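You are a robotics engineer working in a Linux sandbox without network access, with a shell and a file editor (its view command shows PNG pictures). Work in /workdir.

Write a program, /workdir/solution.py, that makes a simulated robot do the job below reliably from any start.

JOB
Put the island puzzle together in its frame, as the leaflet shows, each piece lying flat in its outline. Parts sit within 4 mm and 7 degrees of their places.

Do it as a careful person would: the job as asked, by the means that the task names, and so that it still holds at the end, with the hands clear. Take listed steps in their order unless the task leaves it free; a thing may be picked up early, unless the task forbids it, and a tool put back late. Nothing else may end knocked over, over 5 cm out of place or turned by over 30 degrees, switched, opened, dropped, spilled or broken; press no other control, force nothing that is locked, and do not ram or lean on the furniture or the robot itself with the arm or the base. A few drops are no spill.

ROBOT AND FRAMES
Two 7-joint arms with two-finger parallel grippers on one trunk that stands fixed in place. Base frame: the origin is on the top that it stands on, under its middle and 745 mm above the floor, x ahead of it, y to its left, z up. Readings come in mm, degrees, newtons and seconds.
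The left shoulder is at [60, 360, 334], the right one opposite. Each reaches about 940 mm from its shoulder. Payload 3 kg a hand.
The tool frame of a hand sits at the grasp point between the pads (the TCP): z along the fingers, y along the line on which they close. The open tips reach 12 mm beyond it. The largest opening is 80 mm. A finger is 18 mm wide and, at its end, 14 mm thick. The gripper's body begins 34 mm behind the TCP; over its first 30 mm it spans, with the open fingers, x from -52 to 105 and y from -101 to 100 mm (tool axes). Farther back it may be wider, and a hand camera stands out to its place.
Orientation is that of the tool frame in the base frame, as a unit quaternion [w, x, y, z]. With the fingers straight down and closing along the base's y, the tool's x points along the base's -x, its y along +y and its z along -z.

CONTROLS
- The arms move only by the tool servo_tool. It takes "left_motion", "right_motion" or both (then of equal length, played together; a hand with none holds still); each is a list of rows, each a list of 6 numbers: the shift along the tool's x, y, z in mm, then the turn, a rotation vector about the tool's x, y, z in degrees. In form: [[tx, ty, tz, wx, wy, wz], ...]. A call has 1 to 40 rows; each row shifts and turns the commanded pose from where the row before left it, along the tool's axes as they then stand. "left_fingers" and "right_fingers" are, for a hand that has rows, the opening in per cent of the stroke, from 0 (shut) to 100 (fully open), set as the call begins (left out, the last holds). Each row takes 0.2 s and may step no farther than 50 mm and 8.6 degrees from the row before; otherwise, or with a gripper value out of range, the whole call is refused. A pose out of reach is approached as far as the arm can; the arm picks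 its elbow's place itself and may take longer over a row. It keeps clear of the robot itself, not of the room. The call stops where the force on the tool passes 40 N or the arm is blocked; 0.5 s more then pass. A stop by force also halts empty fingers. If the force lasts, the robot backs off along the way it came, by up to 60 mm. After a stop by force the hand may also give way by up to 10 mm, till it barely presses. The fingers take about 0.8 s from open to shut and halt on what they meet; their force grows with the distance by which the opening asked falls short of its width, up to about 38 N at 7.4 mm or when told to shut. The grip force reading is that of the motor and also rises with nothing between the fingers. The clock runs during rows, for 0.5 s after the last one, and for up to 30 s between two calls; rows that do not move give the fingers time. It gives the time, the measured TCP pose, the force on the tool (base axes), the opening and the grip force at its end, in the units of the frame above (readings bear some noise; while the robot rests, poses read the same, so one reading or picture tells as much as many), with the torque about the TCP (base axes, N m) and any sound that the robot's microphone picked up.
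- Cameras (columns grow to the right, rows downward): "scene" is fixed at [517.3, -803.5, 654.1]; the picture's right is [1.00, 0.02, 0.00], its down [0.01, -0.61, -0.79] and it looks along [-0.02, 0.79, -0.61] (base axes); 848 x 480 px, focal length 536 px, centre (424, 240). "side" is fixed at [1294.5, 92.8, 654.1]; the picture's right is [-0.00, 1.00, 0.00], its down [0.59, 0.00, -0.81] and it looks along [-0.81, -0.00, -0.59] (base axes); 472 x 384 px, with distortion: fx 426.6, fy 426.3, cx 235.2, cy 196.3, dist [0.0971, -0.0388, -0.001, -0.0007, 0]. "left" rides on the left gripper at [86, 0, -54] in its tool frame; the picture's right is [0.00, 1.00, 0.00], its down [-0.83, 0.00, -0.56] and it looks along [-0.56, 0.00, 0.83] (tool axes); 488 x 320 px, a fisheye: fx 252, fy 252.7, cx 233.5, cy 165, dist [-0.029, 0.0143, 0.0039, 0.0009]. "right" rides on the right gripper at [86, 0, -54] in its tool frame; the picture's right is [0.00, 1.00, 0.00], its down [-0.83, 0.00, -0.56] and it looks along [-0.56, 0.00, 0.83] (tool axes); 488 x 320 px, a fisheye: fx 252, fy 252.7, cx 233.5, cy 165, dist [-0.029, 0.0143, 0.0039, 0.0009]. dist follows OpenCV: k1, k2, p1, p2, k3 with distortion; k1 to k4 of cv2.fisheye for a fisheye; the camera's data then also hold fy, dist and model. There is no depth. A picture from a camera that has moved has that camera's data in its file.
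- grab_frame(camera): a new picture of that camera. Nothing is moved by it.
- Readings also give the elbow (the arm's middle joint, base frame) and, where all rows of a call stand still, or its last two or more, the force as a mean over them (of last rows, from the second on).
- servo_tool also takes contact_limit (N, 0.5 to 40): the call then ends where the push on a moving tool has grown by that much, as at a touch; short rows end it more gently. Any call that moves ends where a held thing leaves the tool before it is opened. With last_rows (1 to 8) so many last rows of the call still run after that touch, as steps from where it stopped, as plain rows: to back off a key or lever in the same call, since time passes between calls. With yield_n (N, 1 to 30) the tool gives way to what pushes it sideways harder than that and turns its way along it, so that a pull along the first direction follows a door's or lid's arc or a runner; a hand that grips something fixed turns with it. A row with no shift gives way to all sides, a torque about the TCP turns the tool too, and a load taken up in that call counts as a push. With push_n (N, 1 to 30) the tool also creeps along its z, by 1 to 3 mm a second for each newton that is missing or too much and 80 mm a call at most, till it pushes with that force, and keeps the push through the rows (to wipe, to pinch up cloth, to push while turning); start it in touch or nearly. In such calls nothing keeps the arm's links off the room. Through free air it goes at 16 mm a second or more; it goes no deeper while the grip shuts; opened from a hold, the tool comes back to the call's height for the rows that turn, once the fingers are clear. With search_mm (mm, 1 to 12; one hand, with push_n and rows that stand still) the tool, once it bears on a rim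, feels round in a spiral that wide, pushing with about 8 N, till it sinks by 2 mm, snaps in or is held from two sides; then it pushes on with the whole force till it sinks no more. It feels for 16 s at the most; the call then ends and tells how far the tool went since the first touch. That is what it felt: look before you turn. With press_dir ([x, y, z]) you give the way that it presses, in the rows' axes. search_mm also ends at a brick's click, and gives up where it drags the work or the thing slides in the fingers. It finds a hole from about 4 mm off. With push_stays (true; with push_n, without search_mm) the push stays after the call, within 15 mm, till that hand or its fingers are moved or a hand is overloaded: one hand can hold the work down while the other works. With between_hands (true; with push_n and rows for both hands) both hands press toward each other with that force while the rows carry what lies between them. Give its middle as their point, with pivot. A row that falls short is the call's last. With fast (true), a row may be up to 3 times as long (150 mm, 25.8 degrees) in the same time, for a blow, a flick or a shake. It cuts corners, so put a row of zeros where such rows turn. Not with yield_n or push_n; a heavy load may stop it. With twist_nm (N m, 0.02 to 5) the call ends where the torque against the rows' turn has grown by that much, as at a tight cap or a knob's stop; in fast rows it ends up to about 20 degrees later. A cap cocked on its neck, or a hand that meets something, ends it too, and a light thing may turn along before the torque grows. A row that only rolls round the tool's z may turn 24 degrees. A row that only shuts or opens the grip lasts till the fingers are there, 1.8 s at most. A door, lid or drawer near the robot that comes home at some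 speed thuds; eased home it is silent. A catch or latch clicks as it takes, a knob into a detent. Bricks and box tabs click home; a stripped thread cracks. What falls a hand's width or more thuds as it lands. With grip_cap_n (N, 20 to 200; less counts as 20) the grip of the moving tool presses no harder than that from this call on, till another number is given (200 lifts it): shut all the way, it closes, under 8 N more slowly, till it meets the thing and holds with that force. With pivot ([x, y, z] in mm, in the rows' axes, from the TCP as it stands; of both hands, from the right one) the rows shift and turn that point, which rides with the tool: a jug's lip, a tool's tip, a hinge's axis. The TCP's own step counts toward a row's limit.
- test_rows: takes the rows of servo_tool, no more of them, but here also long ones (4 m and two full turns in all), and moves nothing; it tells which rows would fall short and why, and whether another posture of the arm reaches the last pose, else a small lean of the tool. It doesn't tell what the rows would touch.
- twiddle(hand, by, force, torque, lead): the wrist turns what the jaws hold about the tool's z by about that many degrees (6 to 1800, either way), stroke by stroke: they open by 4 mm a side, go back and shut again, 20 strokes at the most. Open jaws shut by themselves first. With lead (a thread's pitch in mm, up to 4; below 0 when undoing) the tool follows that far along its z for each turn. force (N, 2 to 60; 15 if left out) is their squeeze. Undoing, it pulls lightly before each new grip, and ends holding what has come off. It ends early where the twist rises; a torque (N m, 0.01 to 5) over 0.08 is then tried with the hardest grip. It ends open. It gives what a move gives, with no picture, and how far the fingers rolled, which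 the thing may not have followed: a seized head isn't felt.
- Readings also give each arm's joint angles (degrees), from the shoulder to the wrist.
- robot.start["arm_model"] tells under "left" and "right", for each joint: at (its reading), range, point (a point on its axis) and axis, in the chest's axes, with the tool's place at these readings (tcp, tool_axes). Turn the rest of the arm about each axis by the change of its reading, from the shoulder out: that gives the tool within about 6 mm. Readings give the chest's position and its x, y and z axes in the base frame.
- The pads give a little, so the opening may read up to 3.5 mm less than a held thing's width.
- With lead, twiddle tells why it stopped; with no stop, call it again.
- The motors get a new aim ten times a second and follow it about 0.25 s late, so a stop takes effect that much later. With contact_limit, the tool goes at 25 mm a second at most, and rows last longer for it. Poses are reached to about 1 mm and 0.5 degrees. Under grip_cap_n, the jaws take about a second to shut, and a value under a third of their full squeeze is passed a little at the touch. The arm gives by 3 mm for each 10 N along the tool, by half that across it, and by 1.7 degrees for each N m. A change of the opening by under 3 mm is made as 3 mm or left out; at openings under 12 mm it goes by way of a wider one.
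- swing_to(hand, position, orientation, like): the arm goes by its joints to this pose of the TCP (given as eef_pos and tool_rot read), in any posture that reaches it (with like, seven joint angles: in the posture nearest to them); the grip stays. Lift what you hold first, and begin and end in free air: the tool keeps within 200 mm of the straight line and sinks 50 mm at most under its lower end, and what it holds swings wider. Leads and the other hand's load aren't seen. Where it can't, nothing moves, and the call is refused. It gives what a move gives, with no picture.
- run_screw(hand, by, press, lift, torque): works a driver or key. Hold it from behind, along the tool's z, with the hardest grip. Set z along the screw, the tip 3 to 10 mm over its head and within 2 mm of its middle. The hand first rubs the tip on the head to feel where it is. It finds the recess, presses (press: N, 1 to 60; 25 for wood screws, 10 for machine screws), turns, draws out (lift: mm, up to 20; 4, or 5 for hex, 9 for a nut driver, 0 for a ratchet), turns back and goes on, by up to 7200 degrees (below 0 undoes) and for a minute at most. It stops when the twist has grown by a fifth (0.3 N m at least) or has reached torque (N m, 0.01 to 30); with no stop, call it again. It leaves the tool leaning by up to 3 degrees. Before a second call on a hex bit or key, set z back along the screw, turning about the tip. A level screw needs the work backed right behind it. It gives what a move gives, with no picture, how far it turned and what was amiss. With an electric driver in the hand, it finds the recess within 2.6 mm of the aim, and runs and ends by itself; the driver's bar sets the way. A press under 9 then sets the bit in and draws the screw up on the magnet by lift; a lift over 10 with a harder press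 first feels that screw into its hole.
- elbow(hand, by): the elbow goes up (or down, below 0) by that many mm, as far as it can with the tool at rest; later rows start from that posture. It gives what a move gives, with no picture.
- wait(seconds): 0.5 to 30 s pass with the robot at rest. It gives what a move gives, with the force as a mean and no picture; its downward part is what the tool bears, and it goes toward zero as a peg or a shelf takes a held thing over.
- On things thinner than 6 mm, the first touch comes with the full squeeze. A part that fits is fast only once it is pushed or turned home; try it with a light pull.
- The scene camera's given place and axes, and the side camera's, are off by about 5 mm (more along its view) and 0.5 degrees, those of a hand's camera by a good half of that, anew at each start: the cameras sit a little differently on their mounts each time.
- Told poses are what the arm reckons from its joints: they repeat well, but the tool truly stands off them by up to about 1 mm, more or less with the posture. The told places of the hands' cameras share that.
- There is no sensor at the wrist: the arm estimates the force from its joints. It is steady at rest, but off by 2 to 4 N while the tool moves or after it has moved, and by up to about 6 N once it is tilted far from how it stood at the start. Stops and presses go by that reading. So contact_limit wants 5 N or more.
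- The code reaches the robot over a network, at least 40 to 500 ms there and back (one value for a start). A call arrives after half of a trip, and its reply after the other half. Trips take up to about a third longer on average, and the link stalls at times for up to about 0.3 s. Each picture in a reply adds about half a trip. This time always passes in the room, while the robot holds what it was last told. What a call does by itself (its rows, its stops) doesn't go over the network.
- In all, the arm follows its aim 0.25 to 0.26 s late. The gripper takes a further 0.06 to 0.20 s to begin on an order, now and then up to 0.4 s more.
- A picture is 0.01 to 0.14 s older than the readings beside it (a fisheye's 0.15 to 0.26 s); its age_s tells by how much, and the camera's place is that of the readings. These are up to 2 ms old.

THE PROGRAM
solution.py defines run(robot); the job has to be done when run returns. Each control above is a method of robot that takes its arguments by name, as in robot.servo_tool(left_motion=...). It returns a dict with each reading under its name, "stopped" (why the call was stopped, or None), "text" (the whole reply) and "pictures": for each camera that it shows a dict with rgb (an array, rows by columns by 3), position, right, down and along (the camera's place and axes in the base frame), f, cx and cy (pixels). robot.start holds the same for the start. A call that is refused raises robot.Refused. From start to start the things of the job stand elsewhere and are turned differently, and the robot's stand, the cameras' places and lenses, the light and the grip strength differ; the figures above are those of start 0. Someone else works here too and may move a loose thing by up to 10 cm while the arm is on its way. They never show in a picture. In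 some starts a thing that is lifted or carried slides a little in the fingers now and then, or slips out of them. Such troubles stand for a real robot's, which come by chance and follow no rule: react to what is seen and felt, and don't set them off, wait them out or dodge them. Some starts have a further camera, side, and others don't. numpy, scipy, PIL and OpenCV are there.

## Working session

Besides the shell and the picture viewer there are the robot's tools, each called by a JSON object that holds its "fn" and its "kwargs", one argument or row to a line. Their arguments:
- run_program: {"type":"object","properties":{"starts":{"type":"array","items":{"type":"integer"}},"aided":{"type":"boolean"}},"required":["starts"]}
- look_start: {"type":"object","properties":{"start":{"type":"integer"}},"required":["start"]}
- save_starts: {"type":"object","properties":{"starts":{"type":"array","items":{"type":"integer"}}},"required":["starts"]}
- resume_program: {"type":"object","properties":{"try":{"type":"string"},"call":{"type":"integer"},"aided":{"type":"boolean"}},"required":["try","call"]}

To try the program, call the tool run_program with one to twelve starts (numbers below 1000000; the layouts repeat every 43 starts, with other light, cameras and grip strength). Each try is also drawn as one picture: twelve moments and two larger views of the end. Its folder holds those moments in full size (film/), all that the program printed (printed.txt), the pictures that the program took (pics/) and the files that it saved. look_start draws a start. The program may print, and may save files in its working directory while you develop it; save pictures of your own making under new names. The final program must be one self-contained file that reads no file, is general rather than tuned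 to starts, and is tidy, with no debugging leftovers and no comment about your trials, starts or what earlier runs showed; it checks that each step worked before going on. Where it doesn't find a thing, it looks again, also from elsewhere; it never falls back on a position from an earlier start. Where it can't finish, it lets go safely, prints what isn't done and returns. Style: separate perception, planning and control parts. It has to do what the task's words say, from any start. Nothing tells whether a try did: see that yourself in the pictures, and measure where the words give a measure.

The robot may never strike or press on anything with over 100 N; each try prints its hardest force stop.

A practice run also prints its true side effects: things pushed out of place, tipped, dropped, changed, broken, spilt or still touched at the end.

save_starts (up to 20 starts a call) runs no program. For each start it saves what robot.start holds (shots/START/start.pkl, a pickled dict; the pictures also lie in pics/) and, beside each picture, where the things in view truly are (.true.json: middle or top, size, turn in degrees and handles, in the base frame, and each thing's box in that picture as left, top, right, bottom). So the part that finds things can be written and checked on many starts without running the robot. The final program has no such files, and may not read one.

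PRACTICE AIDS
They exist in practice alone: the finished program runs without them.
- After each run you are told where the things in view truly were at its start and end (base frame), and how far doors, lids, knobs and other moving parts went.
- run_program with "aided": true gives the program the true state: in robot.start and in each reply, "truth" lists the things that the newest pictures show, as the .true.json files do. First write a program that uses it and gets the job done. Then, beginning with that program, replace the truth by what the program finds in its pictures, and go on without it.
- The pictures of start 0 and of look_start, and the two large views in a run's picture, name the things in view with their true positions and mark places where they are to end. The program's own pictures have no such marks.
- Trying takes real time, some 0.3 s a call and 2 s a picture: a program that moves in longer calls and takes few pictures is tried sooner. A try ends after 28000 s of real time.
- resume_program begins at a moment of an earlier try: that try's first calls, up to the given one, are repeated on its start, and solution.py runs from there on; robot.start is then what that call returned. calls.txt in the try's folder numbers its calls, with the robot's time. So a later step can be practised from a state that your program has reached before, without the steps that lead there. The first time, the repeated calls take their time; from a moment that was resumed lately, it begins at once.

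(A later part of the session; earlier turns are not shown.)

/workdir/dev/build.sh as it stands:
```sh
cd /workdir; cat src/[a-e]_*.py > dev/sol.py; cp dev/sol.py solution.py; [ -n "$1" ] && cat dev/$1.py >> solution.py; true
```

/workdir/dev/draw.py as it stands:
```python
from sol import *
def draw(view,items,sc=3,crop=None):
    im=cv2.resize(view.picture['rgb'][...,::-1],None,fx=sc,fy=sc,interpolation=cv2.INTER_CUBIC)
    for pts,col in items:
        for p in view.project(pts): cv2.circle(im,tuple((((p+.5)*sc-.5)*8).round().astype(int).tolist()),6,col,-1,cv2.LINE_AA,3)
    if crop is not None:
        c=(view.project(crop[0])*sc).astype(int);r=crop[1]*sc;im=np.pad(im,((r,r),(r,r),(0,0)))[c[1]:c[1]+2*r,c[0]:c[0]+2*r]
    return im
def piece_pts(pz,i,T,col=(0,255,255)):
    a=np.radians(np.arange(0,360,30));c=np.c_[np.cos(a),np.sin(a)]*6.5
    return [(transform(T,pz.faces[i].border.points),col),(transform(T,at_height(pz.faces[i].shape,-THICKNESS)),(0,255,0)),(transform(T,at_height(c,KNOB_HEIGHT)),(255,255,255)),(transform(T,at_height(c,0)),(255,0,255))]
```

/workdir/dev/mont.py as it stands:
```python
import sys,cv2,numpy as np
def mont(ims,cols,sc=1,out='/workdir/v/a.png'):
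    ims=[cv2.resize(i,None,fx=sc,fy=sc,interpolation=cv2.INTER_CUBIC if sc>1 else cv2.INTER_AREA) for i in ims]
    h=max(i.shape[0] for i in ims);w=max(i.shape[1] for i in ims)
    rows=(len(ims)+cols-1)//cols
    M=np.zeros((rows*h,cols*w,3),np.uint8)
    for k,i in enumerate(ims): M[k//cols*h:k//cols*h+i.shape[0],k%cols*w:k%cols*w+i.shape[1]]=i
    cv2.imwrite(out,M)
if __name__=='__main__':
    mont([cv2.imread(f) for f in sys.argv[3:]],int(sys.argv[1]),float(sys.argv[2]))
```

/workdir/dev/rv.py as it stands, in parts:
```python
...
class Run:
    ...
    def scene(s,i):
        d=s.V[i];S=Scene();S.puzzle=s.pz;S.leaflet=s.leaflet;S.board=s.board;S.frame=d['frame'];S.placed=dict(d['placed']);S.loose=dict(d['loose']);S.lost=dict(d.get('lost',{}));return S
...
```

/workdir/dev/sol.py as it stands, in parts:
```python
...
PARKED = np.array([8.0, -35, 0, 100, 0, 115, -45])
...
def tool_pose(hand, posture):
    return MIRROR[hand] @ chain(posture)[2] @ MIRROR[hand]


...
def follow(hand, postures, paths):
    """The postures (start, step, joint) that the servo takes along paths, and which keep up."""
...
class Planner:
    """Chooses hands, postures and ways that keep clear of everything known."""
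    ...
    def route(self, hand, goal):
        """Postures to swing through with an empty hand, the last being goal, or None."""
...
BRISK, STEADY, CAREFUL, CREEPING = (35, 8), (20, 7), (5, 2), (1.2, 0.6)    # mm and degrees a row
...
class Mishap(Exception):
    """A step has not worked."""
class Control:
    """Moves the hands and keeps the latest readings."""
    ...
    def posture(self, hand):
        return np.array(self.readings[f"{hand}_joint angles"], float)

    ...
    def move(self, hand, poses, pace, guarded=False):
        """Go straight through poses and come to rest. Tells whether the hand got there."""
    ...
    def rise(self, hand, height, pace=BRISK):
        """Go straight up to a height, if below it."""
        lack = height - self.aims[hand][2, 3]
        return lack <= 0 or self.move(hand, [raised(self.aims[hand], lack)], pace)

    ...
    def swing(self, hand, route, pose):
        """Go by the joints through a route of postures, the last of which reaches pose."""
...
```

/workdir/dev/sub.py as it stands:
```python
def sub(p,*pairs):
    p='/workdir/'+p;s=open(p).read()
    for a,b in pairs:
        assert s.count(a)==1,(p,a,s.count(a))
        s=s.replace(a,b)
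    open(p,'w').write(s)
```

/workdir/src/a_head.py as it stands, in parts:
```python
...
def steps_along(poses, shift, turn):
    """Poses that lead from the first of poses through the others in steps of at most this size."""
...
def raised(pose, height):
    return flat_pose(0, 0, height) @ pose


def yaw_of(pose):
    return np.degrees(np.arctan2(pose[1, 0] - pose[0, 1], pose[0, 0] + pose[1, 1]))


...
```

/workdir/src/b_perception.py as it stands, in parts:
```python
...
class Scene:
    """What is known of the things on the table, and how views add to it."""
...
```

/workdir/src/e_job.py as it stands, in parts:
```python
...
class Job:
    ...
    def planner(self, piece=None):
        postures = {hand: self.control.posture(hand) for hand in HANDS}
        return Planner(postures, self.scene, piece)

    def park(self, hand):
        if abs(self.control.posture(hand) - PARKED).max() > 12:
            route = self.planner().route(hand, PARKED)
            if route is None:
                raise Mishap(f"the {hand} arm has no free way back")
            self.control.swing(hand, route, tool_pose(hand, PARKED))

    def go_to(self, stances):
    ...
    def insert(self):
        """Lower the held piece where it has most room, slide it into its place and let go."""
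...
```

{"fn": "run_program", "kwargs": {
  "starts": [1034,1106,1142,1178,1216,1248],
  "aided": true
}}

```text
start 1034: the program ran to its end; ended at 1361 s after 634 calls; force stops 0; side effects: none; picture: runs/014_start1034/film.png
truly, at the start (base frame, mm): puzzle piece middle [597.0, 301.0, 23.0], turned 25.0 degrees; puzzle piece middle [367.0, -263.0, 23.0], turned -42.0 degrees; puzzle piece middle [308.0, 13.0, 23.0], turned 69.0 degrees; puzzle piece middle [669.0, 222.0, 23.0], turned 11.0 degrees; puzzle piece middle [220.0, -257.0, 18.0], turned -106.0 degrees; puzzle piece middle [469.0, -185.0, 23.0], turned -147.0 degrees; puzzle piece middle [703.0, 341.0, 23.0], turned 48.0 degrees; puzzle piece middle [874.0, 316.0, 23.0], turned 10.0 degrees; puzzle piece middle [189.0, -105.0, 23.0], turned 92.0 degrees; puzzle piece middle [807.0, 389.0, 23.0], turned -40.0 degrees; puzzle piece middle [282.0, -86.0, 23.0], turned 117.0 degrees; puzzle piece middle [593.0, -40.0, 23.0], turned 57.0 degrees; puzzle piece middle [816.0, 187.0, 23.0], turned 126.0 degrees; island puzzle leaflet middle [383.0, 388.0, 133.0], turned 33.0 degrees; red work board middle [527.0, 81.0, 5.0], turned 45.0 degrees; puzzle frame middle [509.0, 99.0, 15.0], turned 45.0 degrees
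truly, at the end (base frame, mm): puzzle piece middle [404.0, 77.0, 28.0], turned 45.0 degrees; puzzle piece middle [443.0, 123.0, 28.0], turned 45.0 degrees; puzzle piece middle [488.0, 156.0, 28.0], turned 45.0 degrees; puzzle piece middle [528.0, 203.0, 28.0], turned 45.0 degrees; puzzle piece middle [450.0, 33.0, 28.0], turned 45.0 degrees; puzzle piece middle [466.0, 78.0, 28.0], turned 45.0 degrees; puzzle piece middle [510.0, 91.0, 28.0], turned 45.0 degrees; puzzle piece middle [544.0, 134.0, 28.0], turned 45.0 degrees; puzzle piece middle [577.0, 170.0, 28.0], turned 45.0 degrees; puzzle piece middle [492.0, -5.0, 28.0], turned 45.0 degrees; puzzle piece middle [525.0, 38.0, 28.0], turned 45.0 degrees; puzzle piece middle [570.0, 76.0, 28.0], turned 45.0 degrees; puzzle piece middle [612.0, 121.0, 28.0], turned 45.0 degrees
The puzzle is complete.
robot s 1360.4 real s 1677 views 152 SHORT 1 MISHAP 10 SLID 1 SEEK 5 STAGE 1 worst [1.66 1.39 0.61 0.75]

start 1106: the program ran to its end; ended at 1031 s after 521 calls; force stops 0; side effects: none; picture: runs/014_start1106/film.png
truly, at the start (base frame, mm): puzzle piece middle [459.0, 185.0, 23.0], turned 70.0 degrees; puzzle piece middle [725.0, -191.0, 23.0], turned 87.0 degrees; puzzle piece middle [524.0, -213.0, 23.0], turned -177.0 degrees; puzzle piece middle [568.0, 408.0, 22.0], turned 7.0 degrees; puzzle piece middle [714.0, 70.0, 23.0], turned 45.0 degrees; puzzle piece middle [547.0, -497.0, 14.0], turned -12.0 degrees; puzzle piece middle [501.0, 303.0, 23.0], turned -25.0 degrees; puzzle piece middle [654.0, 421.0, 20.0], turned -179.0 degrees; puzzle piece middle [480.0, -394.0, 23.0], turned 83.0 degrees; puzzle piece middle [699.0, 298.0, 23.0], turned -25.0 degrees; puzzle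 piece middle [510.0, -311.0, 23.0], turned 162.0 degrees; puzzle piece middle [645.0, -280.0, 23.0], turned -166.0 degrees; puzzle piece middle [671.0, 181.0, 23.0], turned 98.0 degrees; red work board middle [565.0, -20.0, 5.0], turned 90.0 degrees; puzzle frame middle [540.0, -20.0, 15.0], turned 90.0 degrees; red t-shirt middle [540.0, 686.0, 28.0], its own corners (two of the hem, then the upper outer ends) [[603.0, 668.0, 2.0], [574.0, 755.0, 2.0], [544.0, 782.0, 1.0], [584.0, 604.0, 1.0]], the middle of its top edge [440.0, 707.0, 2.0], 20% lying open
truly, at the end (base frame, mm): puzzle piece middle [480.0, -110.0, 28.0], turned 90.0 degrees; puzzle piece middle [476.0, -50.0, 28.0], turned 90.0 degrees; puzzle piece middle [484.0, 5.0, 28.0], turned 90.0 degrees; puzzle piece middle [478.0, 65.0, 28.0], turned 90.0 degrees; puzzle piece middle [545.0, -110.0, 28.0], turned 90.0 degrees; puzzle piece middle [524.0, -66.0, 28.0], turned 90.0 degrees; puzzle piece middle [545.0, -25.0, 28.0], turned 89.0 degrees; puzzle piece middle [539.0, 29.0, 28.0], turned 90.0 degrees; puzzle piece middle [536.0, 78.0, 28.0], turned 90.0 degrees; puzzle piece middle [600.0, -106.0, 28.0], turned 90.0 degrees; puzzle piece middle [594.0, -52.0, 28.0], turned 90.0 degrees; puzzle piece middle [599.0, 7.0, 28.0], turned 90.0 degrees; puzzle piece middle [596.0, 68.0, 28.0], turned 90.0 degrees
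The puzzle is complete.
robot s 1030.6 real s 1259 views 123 SHORT 3 MISHAP 7 SLID 1 SEEK 0 STAGE 0 worst [1.34 1.35 0.57 0.87]

start 1142: the program ran to its end; ended at 1051 s after 457 calls; force stops 0; side effects: none; picture: runs/014_start1142/film.png
truly, at the start (base frame, mm): puzzle piece middle [645.0, 301.0, 23.0], turned 156.0 degrees; puzzle piece middle [228.0, -316.0, 20.0], turned -148.0 degrees; puzzle piece middle [234.0, -62.0, 23.0], turned -135.0 degrees; puzzle piece middle [669.0, 151.0, 23.0], turned 11.0 degrees; puzzle piece middle [319.0, -363.0, 23.0], turned 123.0 degrees; puzzle piece middle [425.0, -281.0, 23.0], turned -61.0 degrees; puzzle piece middle [808.0, 309.0, 23.0], turned -177.0 degrees; puzzle piece middle [892.0, 230.0, 23.0], turned -60.0 degrees; puzzle piece middle [156.0, -156.0, 23.0], turned -34.0 degrees; puzzle piece middle [834.0, 139.0, 23.0], turned -22.0 degrees; puzzle piece middle [282.0, -157.0, 23.0], turned 117.0 degrees; puzzle piece middle [627.0, -90.0, 23.0], turned 4.0 degrees; puzzle piece middle [744.0, 77.0, 23.0], turned 53.0 degrees; red work board middle [527.0, 10.0, 5.0], turned 45.0 degrees; puzzle frame middle [509.0, 28.0, 15.0], turned 45.0 degrees; island puzzle leaflet middle [281.0, 263.0, 133.0], turned 45.0 degrees
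truly, at the end (base frame, mm): puzzle piece middle [404.0, 7.0, 28.0], turned 45.0 degrees; puzzle piece middle [443.0, 52.0, 28.0], turned 45.0 degrees; puzzle piece middle [489.0, 85.0, 28.0], turned 45.0 degrees; puzzle piece middle [527.0, 132.0, 28.0], turned 45.0 degrees; puzzle piece middle [450.0, -39.0, 28.0], turned 45.0 degrees; puzzle piece middle [466.0, 6.0, 28.0], turned 45.0 degrees; puzzle piece middle [510.0, 20.0, 28.0], turned 44.0 degrees; puzzle piece middle [544.0, 62.0, 28.0], turned 45.0 degrees; puzzle piece middle [576.0, 99.0, 28.0], turned 45.0 degrees; puzzle piece middle [492.0, -75.0, 28.0], turned 45.0 degrees; puzzle piece middle [526.0, -33.0, 28.0], turned 45.0 degrees; puzzle piece middle [571.0, 5.0, 28.0], turned 45.0 degrees; puzzle piece middle [612.0, 50.0, 28.0], turned 45.0 degrees
The puzzle is complete.
robot s 1050.5 real s 1303 views 117 SHORT 0 MISHAP 3 SLID 0 SEEK 4 STAGE 1 worst [1.76 1.87 0.51 0.65]

start 1178: the program ran to its end; ended at 1194 s after 542 calls; force stops 0; side effects: none; picture: runs/014_start1178/film.png
truly, at the start (base frame, mm): puzzle piece middle [459.0, 185.0, 23.0], turned 70.0 degrees; puzzle piece middle [721.0, -382.0, 23.0], turned -4.0 degrees; puzzle piece middle [459.0, -223.0, 23.0], turned 114.0 degrees; puzzle piece middle [566.0, 180.0, 23.0], turned 56.0 degrees; puzzle piece middle [602.0, -506.0, 14.0], turned 130.0 degrees; puzzle piece middle [679.0, -256.0, 23.0], turned 86.0 degrees; puzzle piece middle [511.0, 266.0, 23.0], turned 116.0 degrees; puzzle piece middle [672.0, 348.0, 23.0], turned 92.0 degrees; puzzle piece middle [459.0, -390.0, 23.0], turned 138.0 degrees; puzzle piece middle [545.0, 381.0, 23.0], turned 90.0 degrees; puzzle piece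 middle [510.0, -311.0, 23.0], turned 162.0 degrees; puzzle piece middle [561.0, -220.0, 23.0], turned 46.0 degrees; puzzle piece middle [671.0, 181.0, 23.0], turned 98.0 degrees; puzzle frame middle [540.0, -20.0, 15.0], turned 90.0 degrees; red work board middle [565.0, -20.0, 5.0], turned 90.0 degrees; red t-shirt middle [540.0, 686.0, 28.0], its own corners (two of the hem, then the upper outer ends) [[603.0, 668.0, 2.0], [574.0, 755.0, 2.0], [544.0, 782.0, 1.0], [584.0, 604.0, 1.0]], the middle of its top edge [440.0, 707.0, 2.0], 20% lying open
truly, at the end (base frame, mm): puzzle piece middle [480.0, -109.0, 28.0], turned 90.0 degrees; puzzle piece middle [476.0, -48.0, 28.0], turned 90.0 degrees; puzzle piece middle [485.0, 6.0, 28.0], turned 90.0 degrees; puzzle piece middle [479.0, 67.0, 28.0], turned 90.0 degrees; puzzle piece middle [544.0, -110.0, 28.0], turned 90.0 degrees; puzzle piece middle [525.0, -65.0, 28.0], turned 90.0 degrees; puzzle piece middle [544.0, -24.0, 28.0], turned 89.0 degrees; puzzle piece middle [539.0, 30.0, 28.0], turned 89.0 degrees; puzzle piece middle [538.0, 78.0, 28.0], turned 90.0 degrees; puzzle piece middle [600.0, -106.0, 28.0], turned 89.0 degrees; puzzle piece middle [594.0, -52.0, 28.0], turned 90.0 degrees; puzzle piece middle [599.0, 7.0, 28.0], turned 90.0 degrees; puzzle piece middle [597.0, 68.0, 28.0], turned 90.0 degrees
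The puzzle is complete.
robot s 1194.0 real s 1457 views 132 SHORT 0 MISHAP 8 SLID 2 SEEK 4 STAGE 0 worst [1.86 1.41 0.5  0.91]

start 1216: the program ran to its end; ended at 1426 s after 673 calls; force stops 0; side effects: none; picture: runs/014_start1216/film.png
truly, at the start (base frame, mm): puzzle piece middle [632.0, 265.0, 23.0], turned 25.0 degrees; puzzle piece middle [319.0, -385.0, 14.0], turned -47.0 degrees; puzzle piece middle [263.0, -35.0, 23.0], turned -145.0 degrees; puzzle piece middle [704.0, 186.0, 23.0], turned 11.0 degrees; puzzle piece middle [492.0, -201.0, 23.0], turned 98.0 degrees; puzzle piece middle [418.0, -280.0, 23.0], turned 99.0 degrees; puzzle piece middle [786.0, 366.0, 23.0], turned 85.0 degrees; puzzle piece middle [874.0, 171.0, 23.0], turned -34.0 degrees; puzzle piece middle [233.0, -155.0, 23.0], turned 48.0 degrees; puzzle piece middle [804.0, 216.0, 23.0], turned 52.0 degrees; puzzle piece middle [317.0, -121.0, 23.0], turned 117.0 degrees; puzzle piece middle [418.0, -93.0, 23.0], turned 1.0 degrees; puzzle piece middle [780.0, 113.0, 23.0], turned 53.0 degrees; island puzzle leaflet middle [371.0, 344.0, 133.0], turned 36.0 degrees; puzzle frame middle [544.0, 64.0, 15.0], turned 45.0 degrees; red work board middle [562.0, 46.0, 5.0], turned 45.0 degrees
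truly, at the end (base frame, mm): puzzle piece middle [439.0, 42.0, 28.0], turned 45.0 degrees; puzzle piece middle [479.0, 88.0, 28.0], turned 45.0 degrees; puzzle piece middle [524.0, 119.0, 28.0], turned 45.0 degrees; puzzle piece middle [563.0, 166.0, 28.0], turned 45.0 degrees; puzzle piece middle [484.0, -5.0, 28.0], turned 45.0 degrees; puzzle piece middle [501.0, 41.0, 28.0], turned 45.0 degrees; puzzle piece middle [544.0, 54.0, 28.0], turned 45.0 degrees; puzzle piece middle [579.0, 98.0, 28.0], turned 45.0 degrees; puzzle piece middle [612.0, 133.0, 28.0], turned 45.0 degrees; puzzle piece middle [526.0, -41.0, 28.0], turned 45.0 degrees; puzzle piece middle [559.0, 1.0, 28.0], turned 45.0 degrees; puzzle piece middle [606.0, 40.0, 28.0], turned 45.0 degrees; puzzle piece middle [647.0, 84.0, 28.0], turned 45.0 degrees
The puzzle is complete.
robot s 1425.9 real s 1763 views 163 SHORT 13 MISHAP 9 SLID 2 SEEK 4 STAGE 0 worst [1.82 1.03 0.8  0.64]

start 1248: the program ran to its end; ended at 1152 s after 555 calls; force stops 0; side effects: none; picture: runs/014_start1248/film.png
truly, at the start (base frame, mm): puzzle piece middle [409.0, 35.0, 23.0], turned 70.0 degrees; puzzle piece middle [526.0, -654.0, 14.0], turned -58.0 degrees; puzzle piece middle [409.0, -373.0, 23.0], turned 114.0 degrees; puzzle piece middle [516.0, 30.0, 23.0], turned 56.0 degrees; puzzle piece middle [656.0, -345.0, 23.0], turned 120.0 degrees; puzzle piece middle [593.0, -463.0, 23.0], turned 100.0 degrees; puzzle piece middle [418.0, 139.0, 23.0], turned -71.0 degrees; puzzle piece middle [578.0, 264.0, 21.0], turned -37.0 degrees; puzzle piece middle [409.0, -540.0, 23.0], turned 138.0 degrees; puzzle piece middle [567.0, 156.0, 23.0], turned 102.0 degrees; puzzle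 piece middle [460.0, -461.0, 23.0], turned 162.0 degrees; puzzle piece middle [664.0, -140.0, 23.0], turned 79.0 degrees; puzzle piece middle [643.0, 29.0, 23.0], turned 90.0 degrees; puzzle frame middle [490.0, -170.0, 15.0], turned 90.0 degrees; red work board middle [515.0, -170.0, 5.0], turned 90.0 degrees; island puzzle leaflet middle [216.0, -84.0, 133.0], turned 87.0 degrees
truly, at the end (base frame, mm): puzzle piece middle [431.0, -259.0, 28.0], turned 90.0 degrees; puzzle piece middle [426.0, -199.0, 28.0], turned 90.0 degrees; puzzle piece middle [436.0, -145.0, 28.0], turned 90.0 degrees; puzzle piece middle [429.0, -83.0, 28.0], turned 90.0 degrees; puzzle piece middle [496.0, -259.0, 28.0], turned 90.0 degrees; puzzle piece middle [475.0, -216.0, 28.0], turned 90.0 degrees; puzzle piece middle [497.0, -176.0, 28.0], turned 90.0 degrees; puzzle piece middle [490.0, -120.0, 28.0], turned 90.0 degrees; puzzle piece middle [488.0, -72.0, 28.0], turned 90.0 degrees; puzzle piece middle [550.0, -256.0, 28.0], turned 91.0 degrees; puzzle piece middle [544.0, -202.0, 28.0], turned 91.0 degrees; puzzle piece middle [550.0, -143.0, 28.0], turned 90.0 degrees; puzzle piece middle [547.0, -82.0, 28.0], turned 90.0 degrees
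The puzzle is complete.
robot s 1151.8 real s 1441 views 137 SHORT 0 MISHAP 6 SLID 0 SEEK 3 STAGE 0 worst [1.71 1.49 0.6  0.72]
```

```bash
cd /workdir; export OMP_NUM_THREADS=1 OPENBLAS_NUM_THREADS=1; for r in runs/014_start*; do echo "$r: $(grep -h 'PRINT\|CHAOS frame\|CHAOS bias' $r/log.txt | grep -v 'test drop' | sed 's/^\[[^]]*\] //; s/PRINT //' | cut -c1-52 | tr '\n' ';')"; done; sh dev/build.sh; python3 -c "import solution; print('imports')"; wc -l solution.py; grep -n -i "chaos\|_log\|pickle\|open(\|truth\|trial\|debug\|todo" solution.py; grep -n "print(" solution.py; tail -62 solution.py
```

```text
runs/014_start1034: Piece 4: it did not arrive with the hand.;CHAOS frame [ 29.33 -12.27   0.    -8.44   0.  ];Piece 5: the frame is not where it was.;CHAOS bias 7 (2, array([-3.69, -3.37,  0.  ]));
runs/014_start1106: Piece 2: it did not arrive with the hand.;CHAOS bias 1 (1, array([-1.65,  1.13,  0.  ]));Piece 11: it did not arrive with the hand.;Piece 10: it has left the fingers.;CHAOS bias 10 (2, array([ 1.87, -0.72,  0.  ]));
runs/014_start1142: CHAOS frame [49.38 27.49  0.   -7.98  0.  ];Piece 2: the frame is not where it was.;CHAOS bias 8 (1, array([-1.72,  1.01,  0.  ]));CHAOS bias 11 (1, array([-0.66, -1.89,  0.  ]));CHAOS bias 7 (1, array([1.96, 0.38, 0.  ]));
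runs/014_start1178: CHAOS frame [3.54 5.03 0.   3.16 0.  ];CHAOS bias 4 (2, array([3.04, 3.97, 0.  ]));CHAOS frame [-22.23 -47.39   0.    -5.57   0.  ];Piece 10: the frame is not where it was.;Piece 5: the robot refused a move (it found no way t;
runs/014_start1216: Piece 1: it did not arrive with the hand.;CHAOS bias 2 (1, array([-3.75, -3.31,  0.  ]));CHAOS bias 0 (2, array([ 1.84, -0.77,  0.  ]));CHAOS bias 4 (2, array([ 4.98, -0.42,  0.  ]));CHAOS frame [-8.69 24.92  0.   11.71  0.  ];Piece 9: the frame is not where it was.;CHAOS bias 3 (2, array([0.89, 1.79, 0.  ]));Piece 3: it does not go in.;CHAOS bias 6 (1, array([1.99, 0.2 , 0.  ]));
runs/014_start1248: CHAOS frame [-41.07  28.15   0.   -12.17   0.  ];Piece 12: the frame is not where it was.;CHAOS bias 12 (2, array([0.26, 4.99, 0.  ]));CHAOS bias 5 (1, array([-1.84, -0.78,  0.  ]));CHAOS frame [40.3  -9.92  0.   13.91  0.  ];Piece 9: the frame is not where it was.;
imports
1909 solution.py
577:    def footprint(self, piece):
818:            known &= outside_by(self.puzzle.footprint(piece), local) > 4
898:        free = np.all([outside_by(puzzle.footprint(other), beyond) > 1 for other in self.placed], 0)
1862:                print(f"Piece {piece}: {mishap}.")
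1885:                print(f"Held up: {mishap}.")
1898:                print(f"Not parked: {mishap}.")
1909:    print(f"Not done: {undone}." if undone else "The puzzle is complete.")
        return sorted(due, key=lambda piece: self.attempts[piece] // ATTEMPTS_IN_A_ROW)

    def assemble(self):
        while True:
            if not self.pieces_due():
                self.inspect()
            if not self.pieces_due():
                return
            self.make_room(self.pieces_due()[0], LEAST_ROOM)
            piece = self.pieces_due()[0]
            self.attempts[piece] += 1
            try:
                self.move_on(piece)
            except Mishap as mishap:
                print(f"Piece {piece}: {mishap}.")
                self.free_hands()
                self.find_frame_again()
                if isinstance(mishap, Jam) and piece in self.scene.loose:
                    self.inspect()
                    self.make_room(piece, AMPLE_ROOM)

    def missing(self):
        """Says which pieces are still out of place, or gives None."""
        if self.order is None:
            return "no piece is in its outline"
        pieces = sorted(set(self.order) - set(self.scene.placed))
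        return f"pieces {pieces} of {len(self.order)} are not in their outlines" if pieces else None

    def work(self):
        """Do the job. Gives what is then still not done, or None."""
        for _ in range(ATTEMPTS_IN_A_ROW):
            try:
                self.free_hands()
                if self.order is None:
                    self.prepare()
                self.assemble()
            except (Mishap, np.linalg.LinAlgError) as mishap:
                print(f"Held up: {mishap}.")
            else:
                return self.missing()
        return self.missing() or "the last check of the puzzle"

    def withdraw(self):
        """Let go of everything and take both arms out of the way."""
        with suppress(Mishap):
            self.free_hands()
        for hand in HANDS:
            try:
                self.park(hand)
            except Mishap as mishap:
                print(f"Not parked: {mishap}.")
                with suppress(Mishap):
                    self.control.rise(hand, 200)


def run(robot):
    job = Job(robot)
    try:
        undone = job.work()
    finally:
        job.withdraw()
    print(f"Not done: {undone}." if undone else "The puzzle is complete.")
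```

```bash
cd /workdir; grep -v "framefit\| rec \|  held\|  seat" runs/014_start1178/log.txt | grep -B9 -A9 -m1 "refused" | cut -c1-270; grep -c "refused\|may not swing" runs/01[234]_start*/log.txt | grep -v ":0"; grep -h "swing" runs/01[234]_start*/log.txt | grep dq | awk '{print $NF}' | sort -n | awk '{a[NR]=$1} END {print NR, a[int(NR/2)], a[int(NR*.99)], a[NR-2], a[NR-1], a[NR]}'
```

```text
[  764.6 v81]   move left [565.62 181.47  76.63] err [0.08 1.03 0.47] 0.16 F [0.0, -0.1, -1.1] [-0.04, 0.06, 0.21] 12.2   
[  768.8 v82]   move left [475.66  66.31  77.9 ] err [-0.06  0.89  0.2 ] 0.16 F [1.4, 1.1, -1.2] [-0.01, 0.21, 0.14] 12.2   
[  768.8 v83] entry 10 [-8.   -1.78  0.  ] 2.2762021343360246
[  772.7 v83]   move left [478.73  58.84  52.18] err [0.57 1.16 0.92] 0.21 F [1.1, -0.6, -0.8] [0.08, 0.03, 0.15] 12.2 g  
[  772.7 v84] entry 10 [-8.   -1.78  0.  ] 2.2762021343360246
[  777.2 v84]   move left [477.55  59.23  42.6 ] err [0.95 0.97 1.1 ] 0.27 F [-0.4, -1.1, -1.9] [0.17, -0.03, 0.19] 12.2 g  
[  781.3 v85]   move left [475.31  67.63  42.17] err [1.09 0.07 0.43] 0.21 F [-0.1, -1.2, 0.0] [0.05, -0.12, 0.22] 12.2 g  
[  783.1 v85]   move left [475.31  67.63  40.87] err [1.19 0.07 0.73] 0.21 F [-0.2, -1.6, -0.1] [0.1, -0.1, 0.19] 12.2 g  
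[  787.3 v85]   move left [475.31  67.63 115.  ] err [0.99 0.67 0.3 ] 0.21 F [-0.3, 1.5, -1.0] [-0.06, 0.05, 0.19] 27.3   
[  789.4 v86] MISHAP in swing the robot refused a move (it found no way there; nothing moved)
[  789.4 v86] PRINT Piece 5: the robot refused a move (it found no way there; nothing moved).
[  798.8 v86]   swing left 1 [593.64 -20.14 196.84] [31.5 42.  -0.4 74.4 13.8 87.3 27.7] dq 0.5
[  798.8 v86] goto left cost 0.7 of 425 lean 27 
[  808.4 v87]   swing left 1 [344.69 319.99 670.23] [  8.7 -35.   -0.4 100.   -0.3 115.  -44.6] dq 0.7
[  814.6 v87]   swing right 1 [ 720.09 -378.55   89.22] [-4.4 38.8 -0.5 99.8 26.3 45.1 69.6] dq 0.8
[  814.6 v87] goto right cost 2.5 of 314 lean 18 
[  814.6 v88] known 13
[  814.6 v88] approached 5 [ 720.19 -377.73   16.9    -3.88    0.08]
[  820.0 v88]   move right [ 720.11 -378.99   62.09] err [-0.21  0.09  0.41] 0.15 F [-0.2, -0.9, 0.0] [0.08, 0.2, -0.09] 40.0   
runs/014_start1178/log.txt:2
1533 0.7 4.7 10.3 11.0 12.9
```

```bash
cd /workdir/dev; export OMP_NUM_THREADS=1 OPENBLAS_NUM_THREADS=1; grep "swing" ../runs/014_start1178/log.txt | awk '/ v(78|79|80|81)\] /' | cut -c1-140; grep -n "78[5-9]\.\|79[0-9]\." ../runs/014_start1178/calls.txt | cut -c1-330 | head -8; cat > t28.py <<'E'
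from rv import *
import re
R=Run(14,1178);S=R.scene(86)
l=[x for x in open(R.dir+'/log.txt') if 'swing left' in x and float(x[1:8])<780][-1]
nums=re.findall(r'\[([^\]]*)\]',l);q=np.array(nums[2].split(),float)
path=steps_along([tool_pose('left',q)]+[R.V[i]['tool'] for i in range(81,87)],20,7)
t,ok=follow('left',q[None],path[None]);q2=t[0,-1];print(ok,q2)
for p in Planner({'left':q2,'right':PARKED},S).route('left',PARKED): print(p,tool_pose('left',p)[:3,3])
E
python3 t28.py
```

```text
[  730.2 v78]   swing right 1 [636.18 -61.07 426.84] [ 19.1  35.9   3.4  52.   17.3 111.6  46.5] dq 2.2
[  739.0 v79]   swing right 1 [ 344.69 -319.99  670.23] [  8.6 -35.   -0.3 100.   -0.2 115.1 -44.6] dq 0.6
[  745.4 v79]   swing left 1 [487.49 -20.31 196.84] [ 32.5  10.4   9.4 131.9 -50.5  25.2 -94.5] dq 1.4
[  752.2 v80]   swing left 1 [565.39 181.89  89.26] [ 24.5  25.5  -1.8 121.4 -19.8  45.5 -40.3] dq 2.2
353:353 785.0 s servo_tool
354:354 787.3 s servo_tool
355:355 789.4 s servo_tool
356:356 789.8 s grab_frame
357:357 797.3 s swing_to
358:358 798.8 s wait
359:359 799.1 s grab_frame
[ True] [ 34.27  21.28   1.73 122.19  -4.91  54.09  -4.95]
[  8. -35.   0. 100.   0. 115. -45.] [344.69 319.99 670.23]
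```

```bash
cd /workdir/dev; export OMP_NUM_THREADS=1 OPENBLAS_NUM_THREADS=1; python3 - <<'E'
from sub import sub
sub('src/e_job.py',
('''        if abs(self.control.posture(hand) - PARKED).max() > 12:
            route = self.planner().route(hand, PARKED)
            if route is None:
                raise Mishap(f"the {hand} arm has no free way back")
            self.control.swing(hand, route, tool_pose(hand, PARKED))
''','''        """Take an arm out of the way, from a little higher up each time that this fails."""
        control = self.control
        if abs(control.posture(hand) - PARKED).max() < 12:
            return
        for _ in range(3):
            route = self.planner().route(hand, PARKED)
            if route is not None:
                with suppress(Mishap):
                    control.swing(hand, route, tool_pose(hand, PARKED))
                    return
            control.move(hand, [raised(control.aims[hand], 40)], CAREFUL, guarded=True)
        raise Mishap(f"the {hand} arm has no free way back")
'''),
('''                print(f"Not parked: {mishap}.")
                with suppress(Mishap):
                    self.control.rise(hand, 200)
''','''                print(f"Not parked: {mishap}.")
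'''))
open('refuse.py','w').write(open('log.py').read()+'''
# dev only: some swings are refused; in half of the runs one piece is never found
_R = np.random.default_rng(5); _cmd = Control.command
def _command(c, call, **k):
    if 'like' in k and _R.random() < 0.15: raise Mishap('test refusal')
    return _cmd(c, call, **k)
Control.command = _command
_enter = Scene.enter
def _enter2(S, view, piece, pose):
    if piece == 6 and yaw_of(S.frame) > 60: return
    _enter(S, view, piece, pose)
Scene.enter = _enter2
ATTEMPTS = 6
''')
E
sh build.sh refuse; python3 -c "import sys;sys.path.insert(0,'/workdir');import solution"; python3 -c "print([s%43 for s in (1292,1341,1395,1426)])"
```

```text
[2, 8, 19, 7]
```

{"fn": "run_program", "kwargs": {
  "starts": [1292,1395,1426],
  "aided": true
}}

```text
start 1292: the program ran to its end; ended at 758 s after 372 calls; force stops 0; side effects: none; picture: runs/015_start1292/film.png
truly, at the start (base frame, mm): puzzle piece middle [597.0, 301.0, 23.0], turned 25.0 degrees; puzzle piece middle [367.0, -263.0, 23.0], turned -42.0 degrees; puzzle piece middle [308.0, 13.0, 23.0], turned 69.0 degrees; puzzle piece middle [669.0, 222.0, 23.0], turned 11.0 degrees; puzzle piece middle [220.0, -257.0, 18.0], turned -106.0 degrees; puzzle piece middle [469.0, -185.0, 23.0], turned -147.0 degrees; puzzle piece middle [703.0, 341.0, 23.0], turned 48.0 degrees; puzzle piece middle [874.0, 316.0, 23.0], turned 10.0 degrees; puzzle piece middle [189.0, -105.0, 23.0], turned 92.0 degrees; puzzle piece middle [807.0, 389.0, 23.0], turned -40.0 degrees; puzzle piece middle [282.0, -86.0, 23.0], turned 117.0 degrees; puzzle piece middle [593.0, -40.0, 23.0], turned 57.0 degrees; puzzle piece middle [816.0, 187.0, 23.0], turned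 126.0 degrees; island puzzle leaflet middle [383.0, 388.0, 133.0], turned 33.0 degrees; red work board middle [527.0, 81.0, 5.0], turned 45.0 degrees; puzzle frame middle [509.0, 99.0, 15.0], turned 45.0 degrees
truly, at the end (base frame, mm): puzzle piece middle [405.0, 76.0, 28.0], turned 45.0 degrees; puzzle piece middle [445.0, 123.0, 28.0], turned 45.0 degrees; puzzle piece middle [490.0, 154.0, 28.0], turned 45.0 degrees; puzzle piece middle [529.0, 202.0, 28.0], turned 45.0 degrees; puzzle piece middle [451.0, 30.0, 28.0], turned 45.0 degrees; puzzle piece middle [467.0, 76.0, 28.0], turned 45.0 degrees; puzzle piece middle [510.0, 90.0, 28.0], turned 45.0 degrees; puzzle piece middle [545.0, 132.0, 28.0], turned 45.0 degrees; puzzle piece middle [578.0, 168.0, 28.0], turned 45.0 degrees; puzzle piece middle [492.0, -6.0, 28.0], turned 45.0 degrees; puzzle piece middle [526.0, 36.0, 28.0], turned 45.0 degrees; puzzle piece middle [571.0, 74.0, 28.0], turned 45.0 degrees; puzzle piece middle [613.0, 119.0, 28.0], turned 45.0 degrees
The puzzle is complete.
robot s 757.9 real s 883 views 100 SHORT 0 MISHAP 10 SLID 0 SEEK 0 STAGE 1 worst [1.87 1.63 0.41 0.54]

start 1395: the program ran to its end; ended at 796 s after 416 calls; force stops 0; side effects: none; picture: runs/015_start1395/film.png
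truly, at the start (base frame, mm): puzzle piece middle [597.0, 230.0, 23.0], turned 25.0 degrees; puzzle piece middle [231.0, -341.0, 17.0], turned 48.0 degrees; puzzle piece middle [308.0, -58.0, 23.0], turned 69.0 degrees; puzzle piece middle [669.0, 151.0, 23.0], turned 11.0 degrees; puzzle piece middle [504.0, -217.0, 23.0], turned -109.0 degrees; puzzle piece middle [363.0, -231.0, 23.0], turned 88.0 degrees; puzzle piece middle [675.0, 352.0, 23.0], turned -31.0 degrees; puzzle piece middle [841.0, 282.0, 23.0], turned -32.0 degrees; puzzle piece middle [152.0, -151.0, 23.0], turned -13.0 degrees; puzzle piece middle [769.0, 181.0, 23.0], turned 52.0 degrees; puzzle piece middle [282.0, -157.0, 23.0], turned 117.0 degrees; puzzle piece middle [316.0, -383.0, 23.0], turned 115.0 degrees; puzzle piece middle [744.0, 77.0, 23.0], turned 53.0 degrees; island puzzle leaflet middle [250.0, 230.0, 133.0], turned 51.0 degrees; red work board middle [527.0, 10.0, 5.0], turned 45.0 degrees; puzzle frame middle [509.0, 28.0, 15.0], turned 45.0 degrees
truly, at the end (base frame, mm): puzzle piece middle [403.0, 7.0, 28.0], turned 45.0 degrees; puzzle piece middle [443.0, 53.0, 28.0], turned 45.0 degrees; puzzle piece middle [487.0, 84.0, 28.0], turned 45.0 degrees; puzzle piece middle [527.0, 132.0, 28.0], turned 45.0 degrees; puzzle piece middle [449.0, -39.0, 28.0], turned 45.0 degrees; puzzle piece middle [466.0, 6.0, 28.0], turned 45.0 degrees; puzzle piece middle [510.0, 20.0, 28.0], turned 45.0 degrees; puzzle piece middle [544.0, 63.0, 28.0], turned 45.0 degrees; puzzle piece middle [576.0, 99.0, 28.0], turned 45.0 degrees; puzzle piece middle [491.0, -76.0, 28.0], turned 45.0 degrees; puzzle piece middle [524.0, -33.0, 28.0], turned 45.0 degrees; puzzle piece middle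 [570.0, 5.0, 28.0], turned 45.0 degrees; puzzle piece middle [612.0, 50.0, 28.0], turned 45.0 degrees
Piece 8: it did not arrive with the hand.
Piece 9: it did not arrive with the hand.
Piece 9: it has left the fingers.
The puzzle is complete.
robot s 796.4 real s 921 views 109 SHORT 3 MISHAP 14 SLID 1 SEEK 0 STAGE 0 worst [1.42 1.73 0.51 0.47]

start 1426: the program ran to its end; ended at 1813 s after 797 calls; force stops 0; side effects: none; picture: runs/015_start1426/film.png
truly, at the start (base frame, mm): puzzle piece middle [459.0, 185.0, 23.0], turned 70.0 degrees; puzzle piece middle [632.0, -409.0, 23.0], turned 168.0 degrees; puzzle piece middle [459.0, -223.0, 23.0], turned 114.0 degrees; puzzle piece middle [574.0, 371.0, 23.0], turned 62.0 degrees; puzzle piece middle [732.0, -212.0, 21.0], turned 42.0 degrees; puzzle piece middle [620.0, -306.0, 23.0], turned 133.0 degrees; puzzle piece middle [473.0, 362.0, 23.0], turned -15.0 degrees; puzzle piece middle [693.0, 404.0, 23.0], turned -23.0 degrees; puzzle piece middle [383.0, -394.0, 19.0], turned 161.0 degrees; puzzle piece middle [577.0, 275.0, 23.0], turned -94.0 degrees; puzzle piece middle [510.0, -311.0, 23.0], turned 162.0 degrees; puzzle piece middle [561.0, -221.0, 23.0], turned 46.0 degrees; puzzle piece middle [684.0, 264.0, 23.0], turned 97.0 degrees; red t-shirt middle [540.0, 686.0, 28.0], its own corners (two of the hem, then the upper outer ends) [[603.0, 668.0, 2.0], [574.0, 755.0, 2.0], [544.0, 782.0, 1.0], [584.0, 604.0, 1.0]], the middle of its top edge [440.0, 707.0, 2.0], 20% lying open; puzzle frame middle [540.0, -20.0, 15.0], turned 90.0 degrees; red work board middle [565.0, -20.0, 5.0], turned 90.0 degrees
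truly, at the end (base frame, mm): puzzle piece middle [482.0, -109.0, 28.0], turned 90.0 degrees; puzzle piece middle [478.0, -48.0, 28.0], turned 90.0 degrees; puzzle piece middle [487.0, 6.0, 28.0], turned 90.0 degrees; puzzle piece middle [481.0, 66.0, 28.0], turned 90.0 degrees; puzzle piece middle [546.0, -109.0, 28.0], turned 90.0 degrees; puzzle piece middle [526.0, -65.0, 28.0], turned 90.0 degrees; puzzle piece middle [473.0, 362.0, 23.0], turned -16.0 degrees; puzzle piece middle [541.0, 29.0, 28.0], turned 89.0 degrees; puzzle piece middle [539.0, 78.0, 28.0], turned 90.0 degrees; puzzle piece middle [602.0, -106.0, 28.0], turned 90.0 degrees; puzzle piece middle [596.0, -52.0, 28.0], turned 90.0 degrees; puzzle piece middle [601.0, 7.0, 28.0], turned 90.0 degrees; puzzle piece middle [599.0, 68.0, 28.0], turned 90.0 degrees
Piece 6: it is not to be found.
Piece 6: it is not to be found.
Piece 6: it is not to be found.
Piece 6: it is not to be found.
Piece 6: it is not to be found.
Piece 6: it is not to be found.
Not done: pieces [6] of 13 are not in their outlines.
robot s 1812.9 real s 1955 views 213 SHORT 0 MISHAP 47 SLID 2 SEEK 0 STAGE 0 worst [1.5  1.46 0.87 1.17]
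```

```bash
cd /workdir; export OMP_NUM_THREADS=1 OPENBLAS_NUM_THREADS=1; sh dev/build.sh; python3 -c "import solution; print('imports')"; cat src/[a-e]_*.py | cmp - solution.py && echo plain; wc -l solution.py; awk 'length>100' solution.py | wc -l; grep -n -i "chaos\|_log\|pickle\|open(\|truth\|trial\|debug\|todo\|test " solution.py; md5sum solution.py
```

```text
imports
plain
1914 solution.py
0
1385:    """Moves the hands and keeps the latest readings."""
b939e71c8f0f47bb2b68bab799f6dd83  solution.py
```

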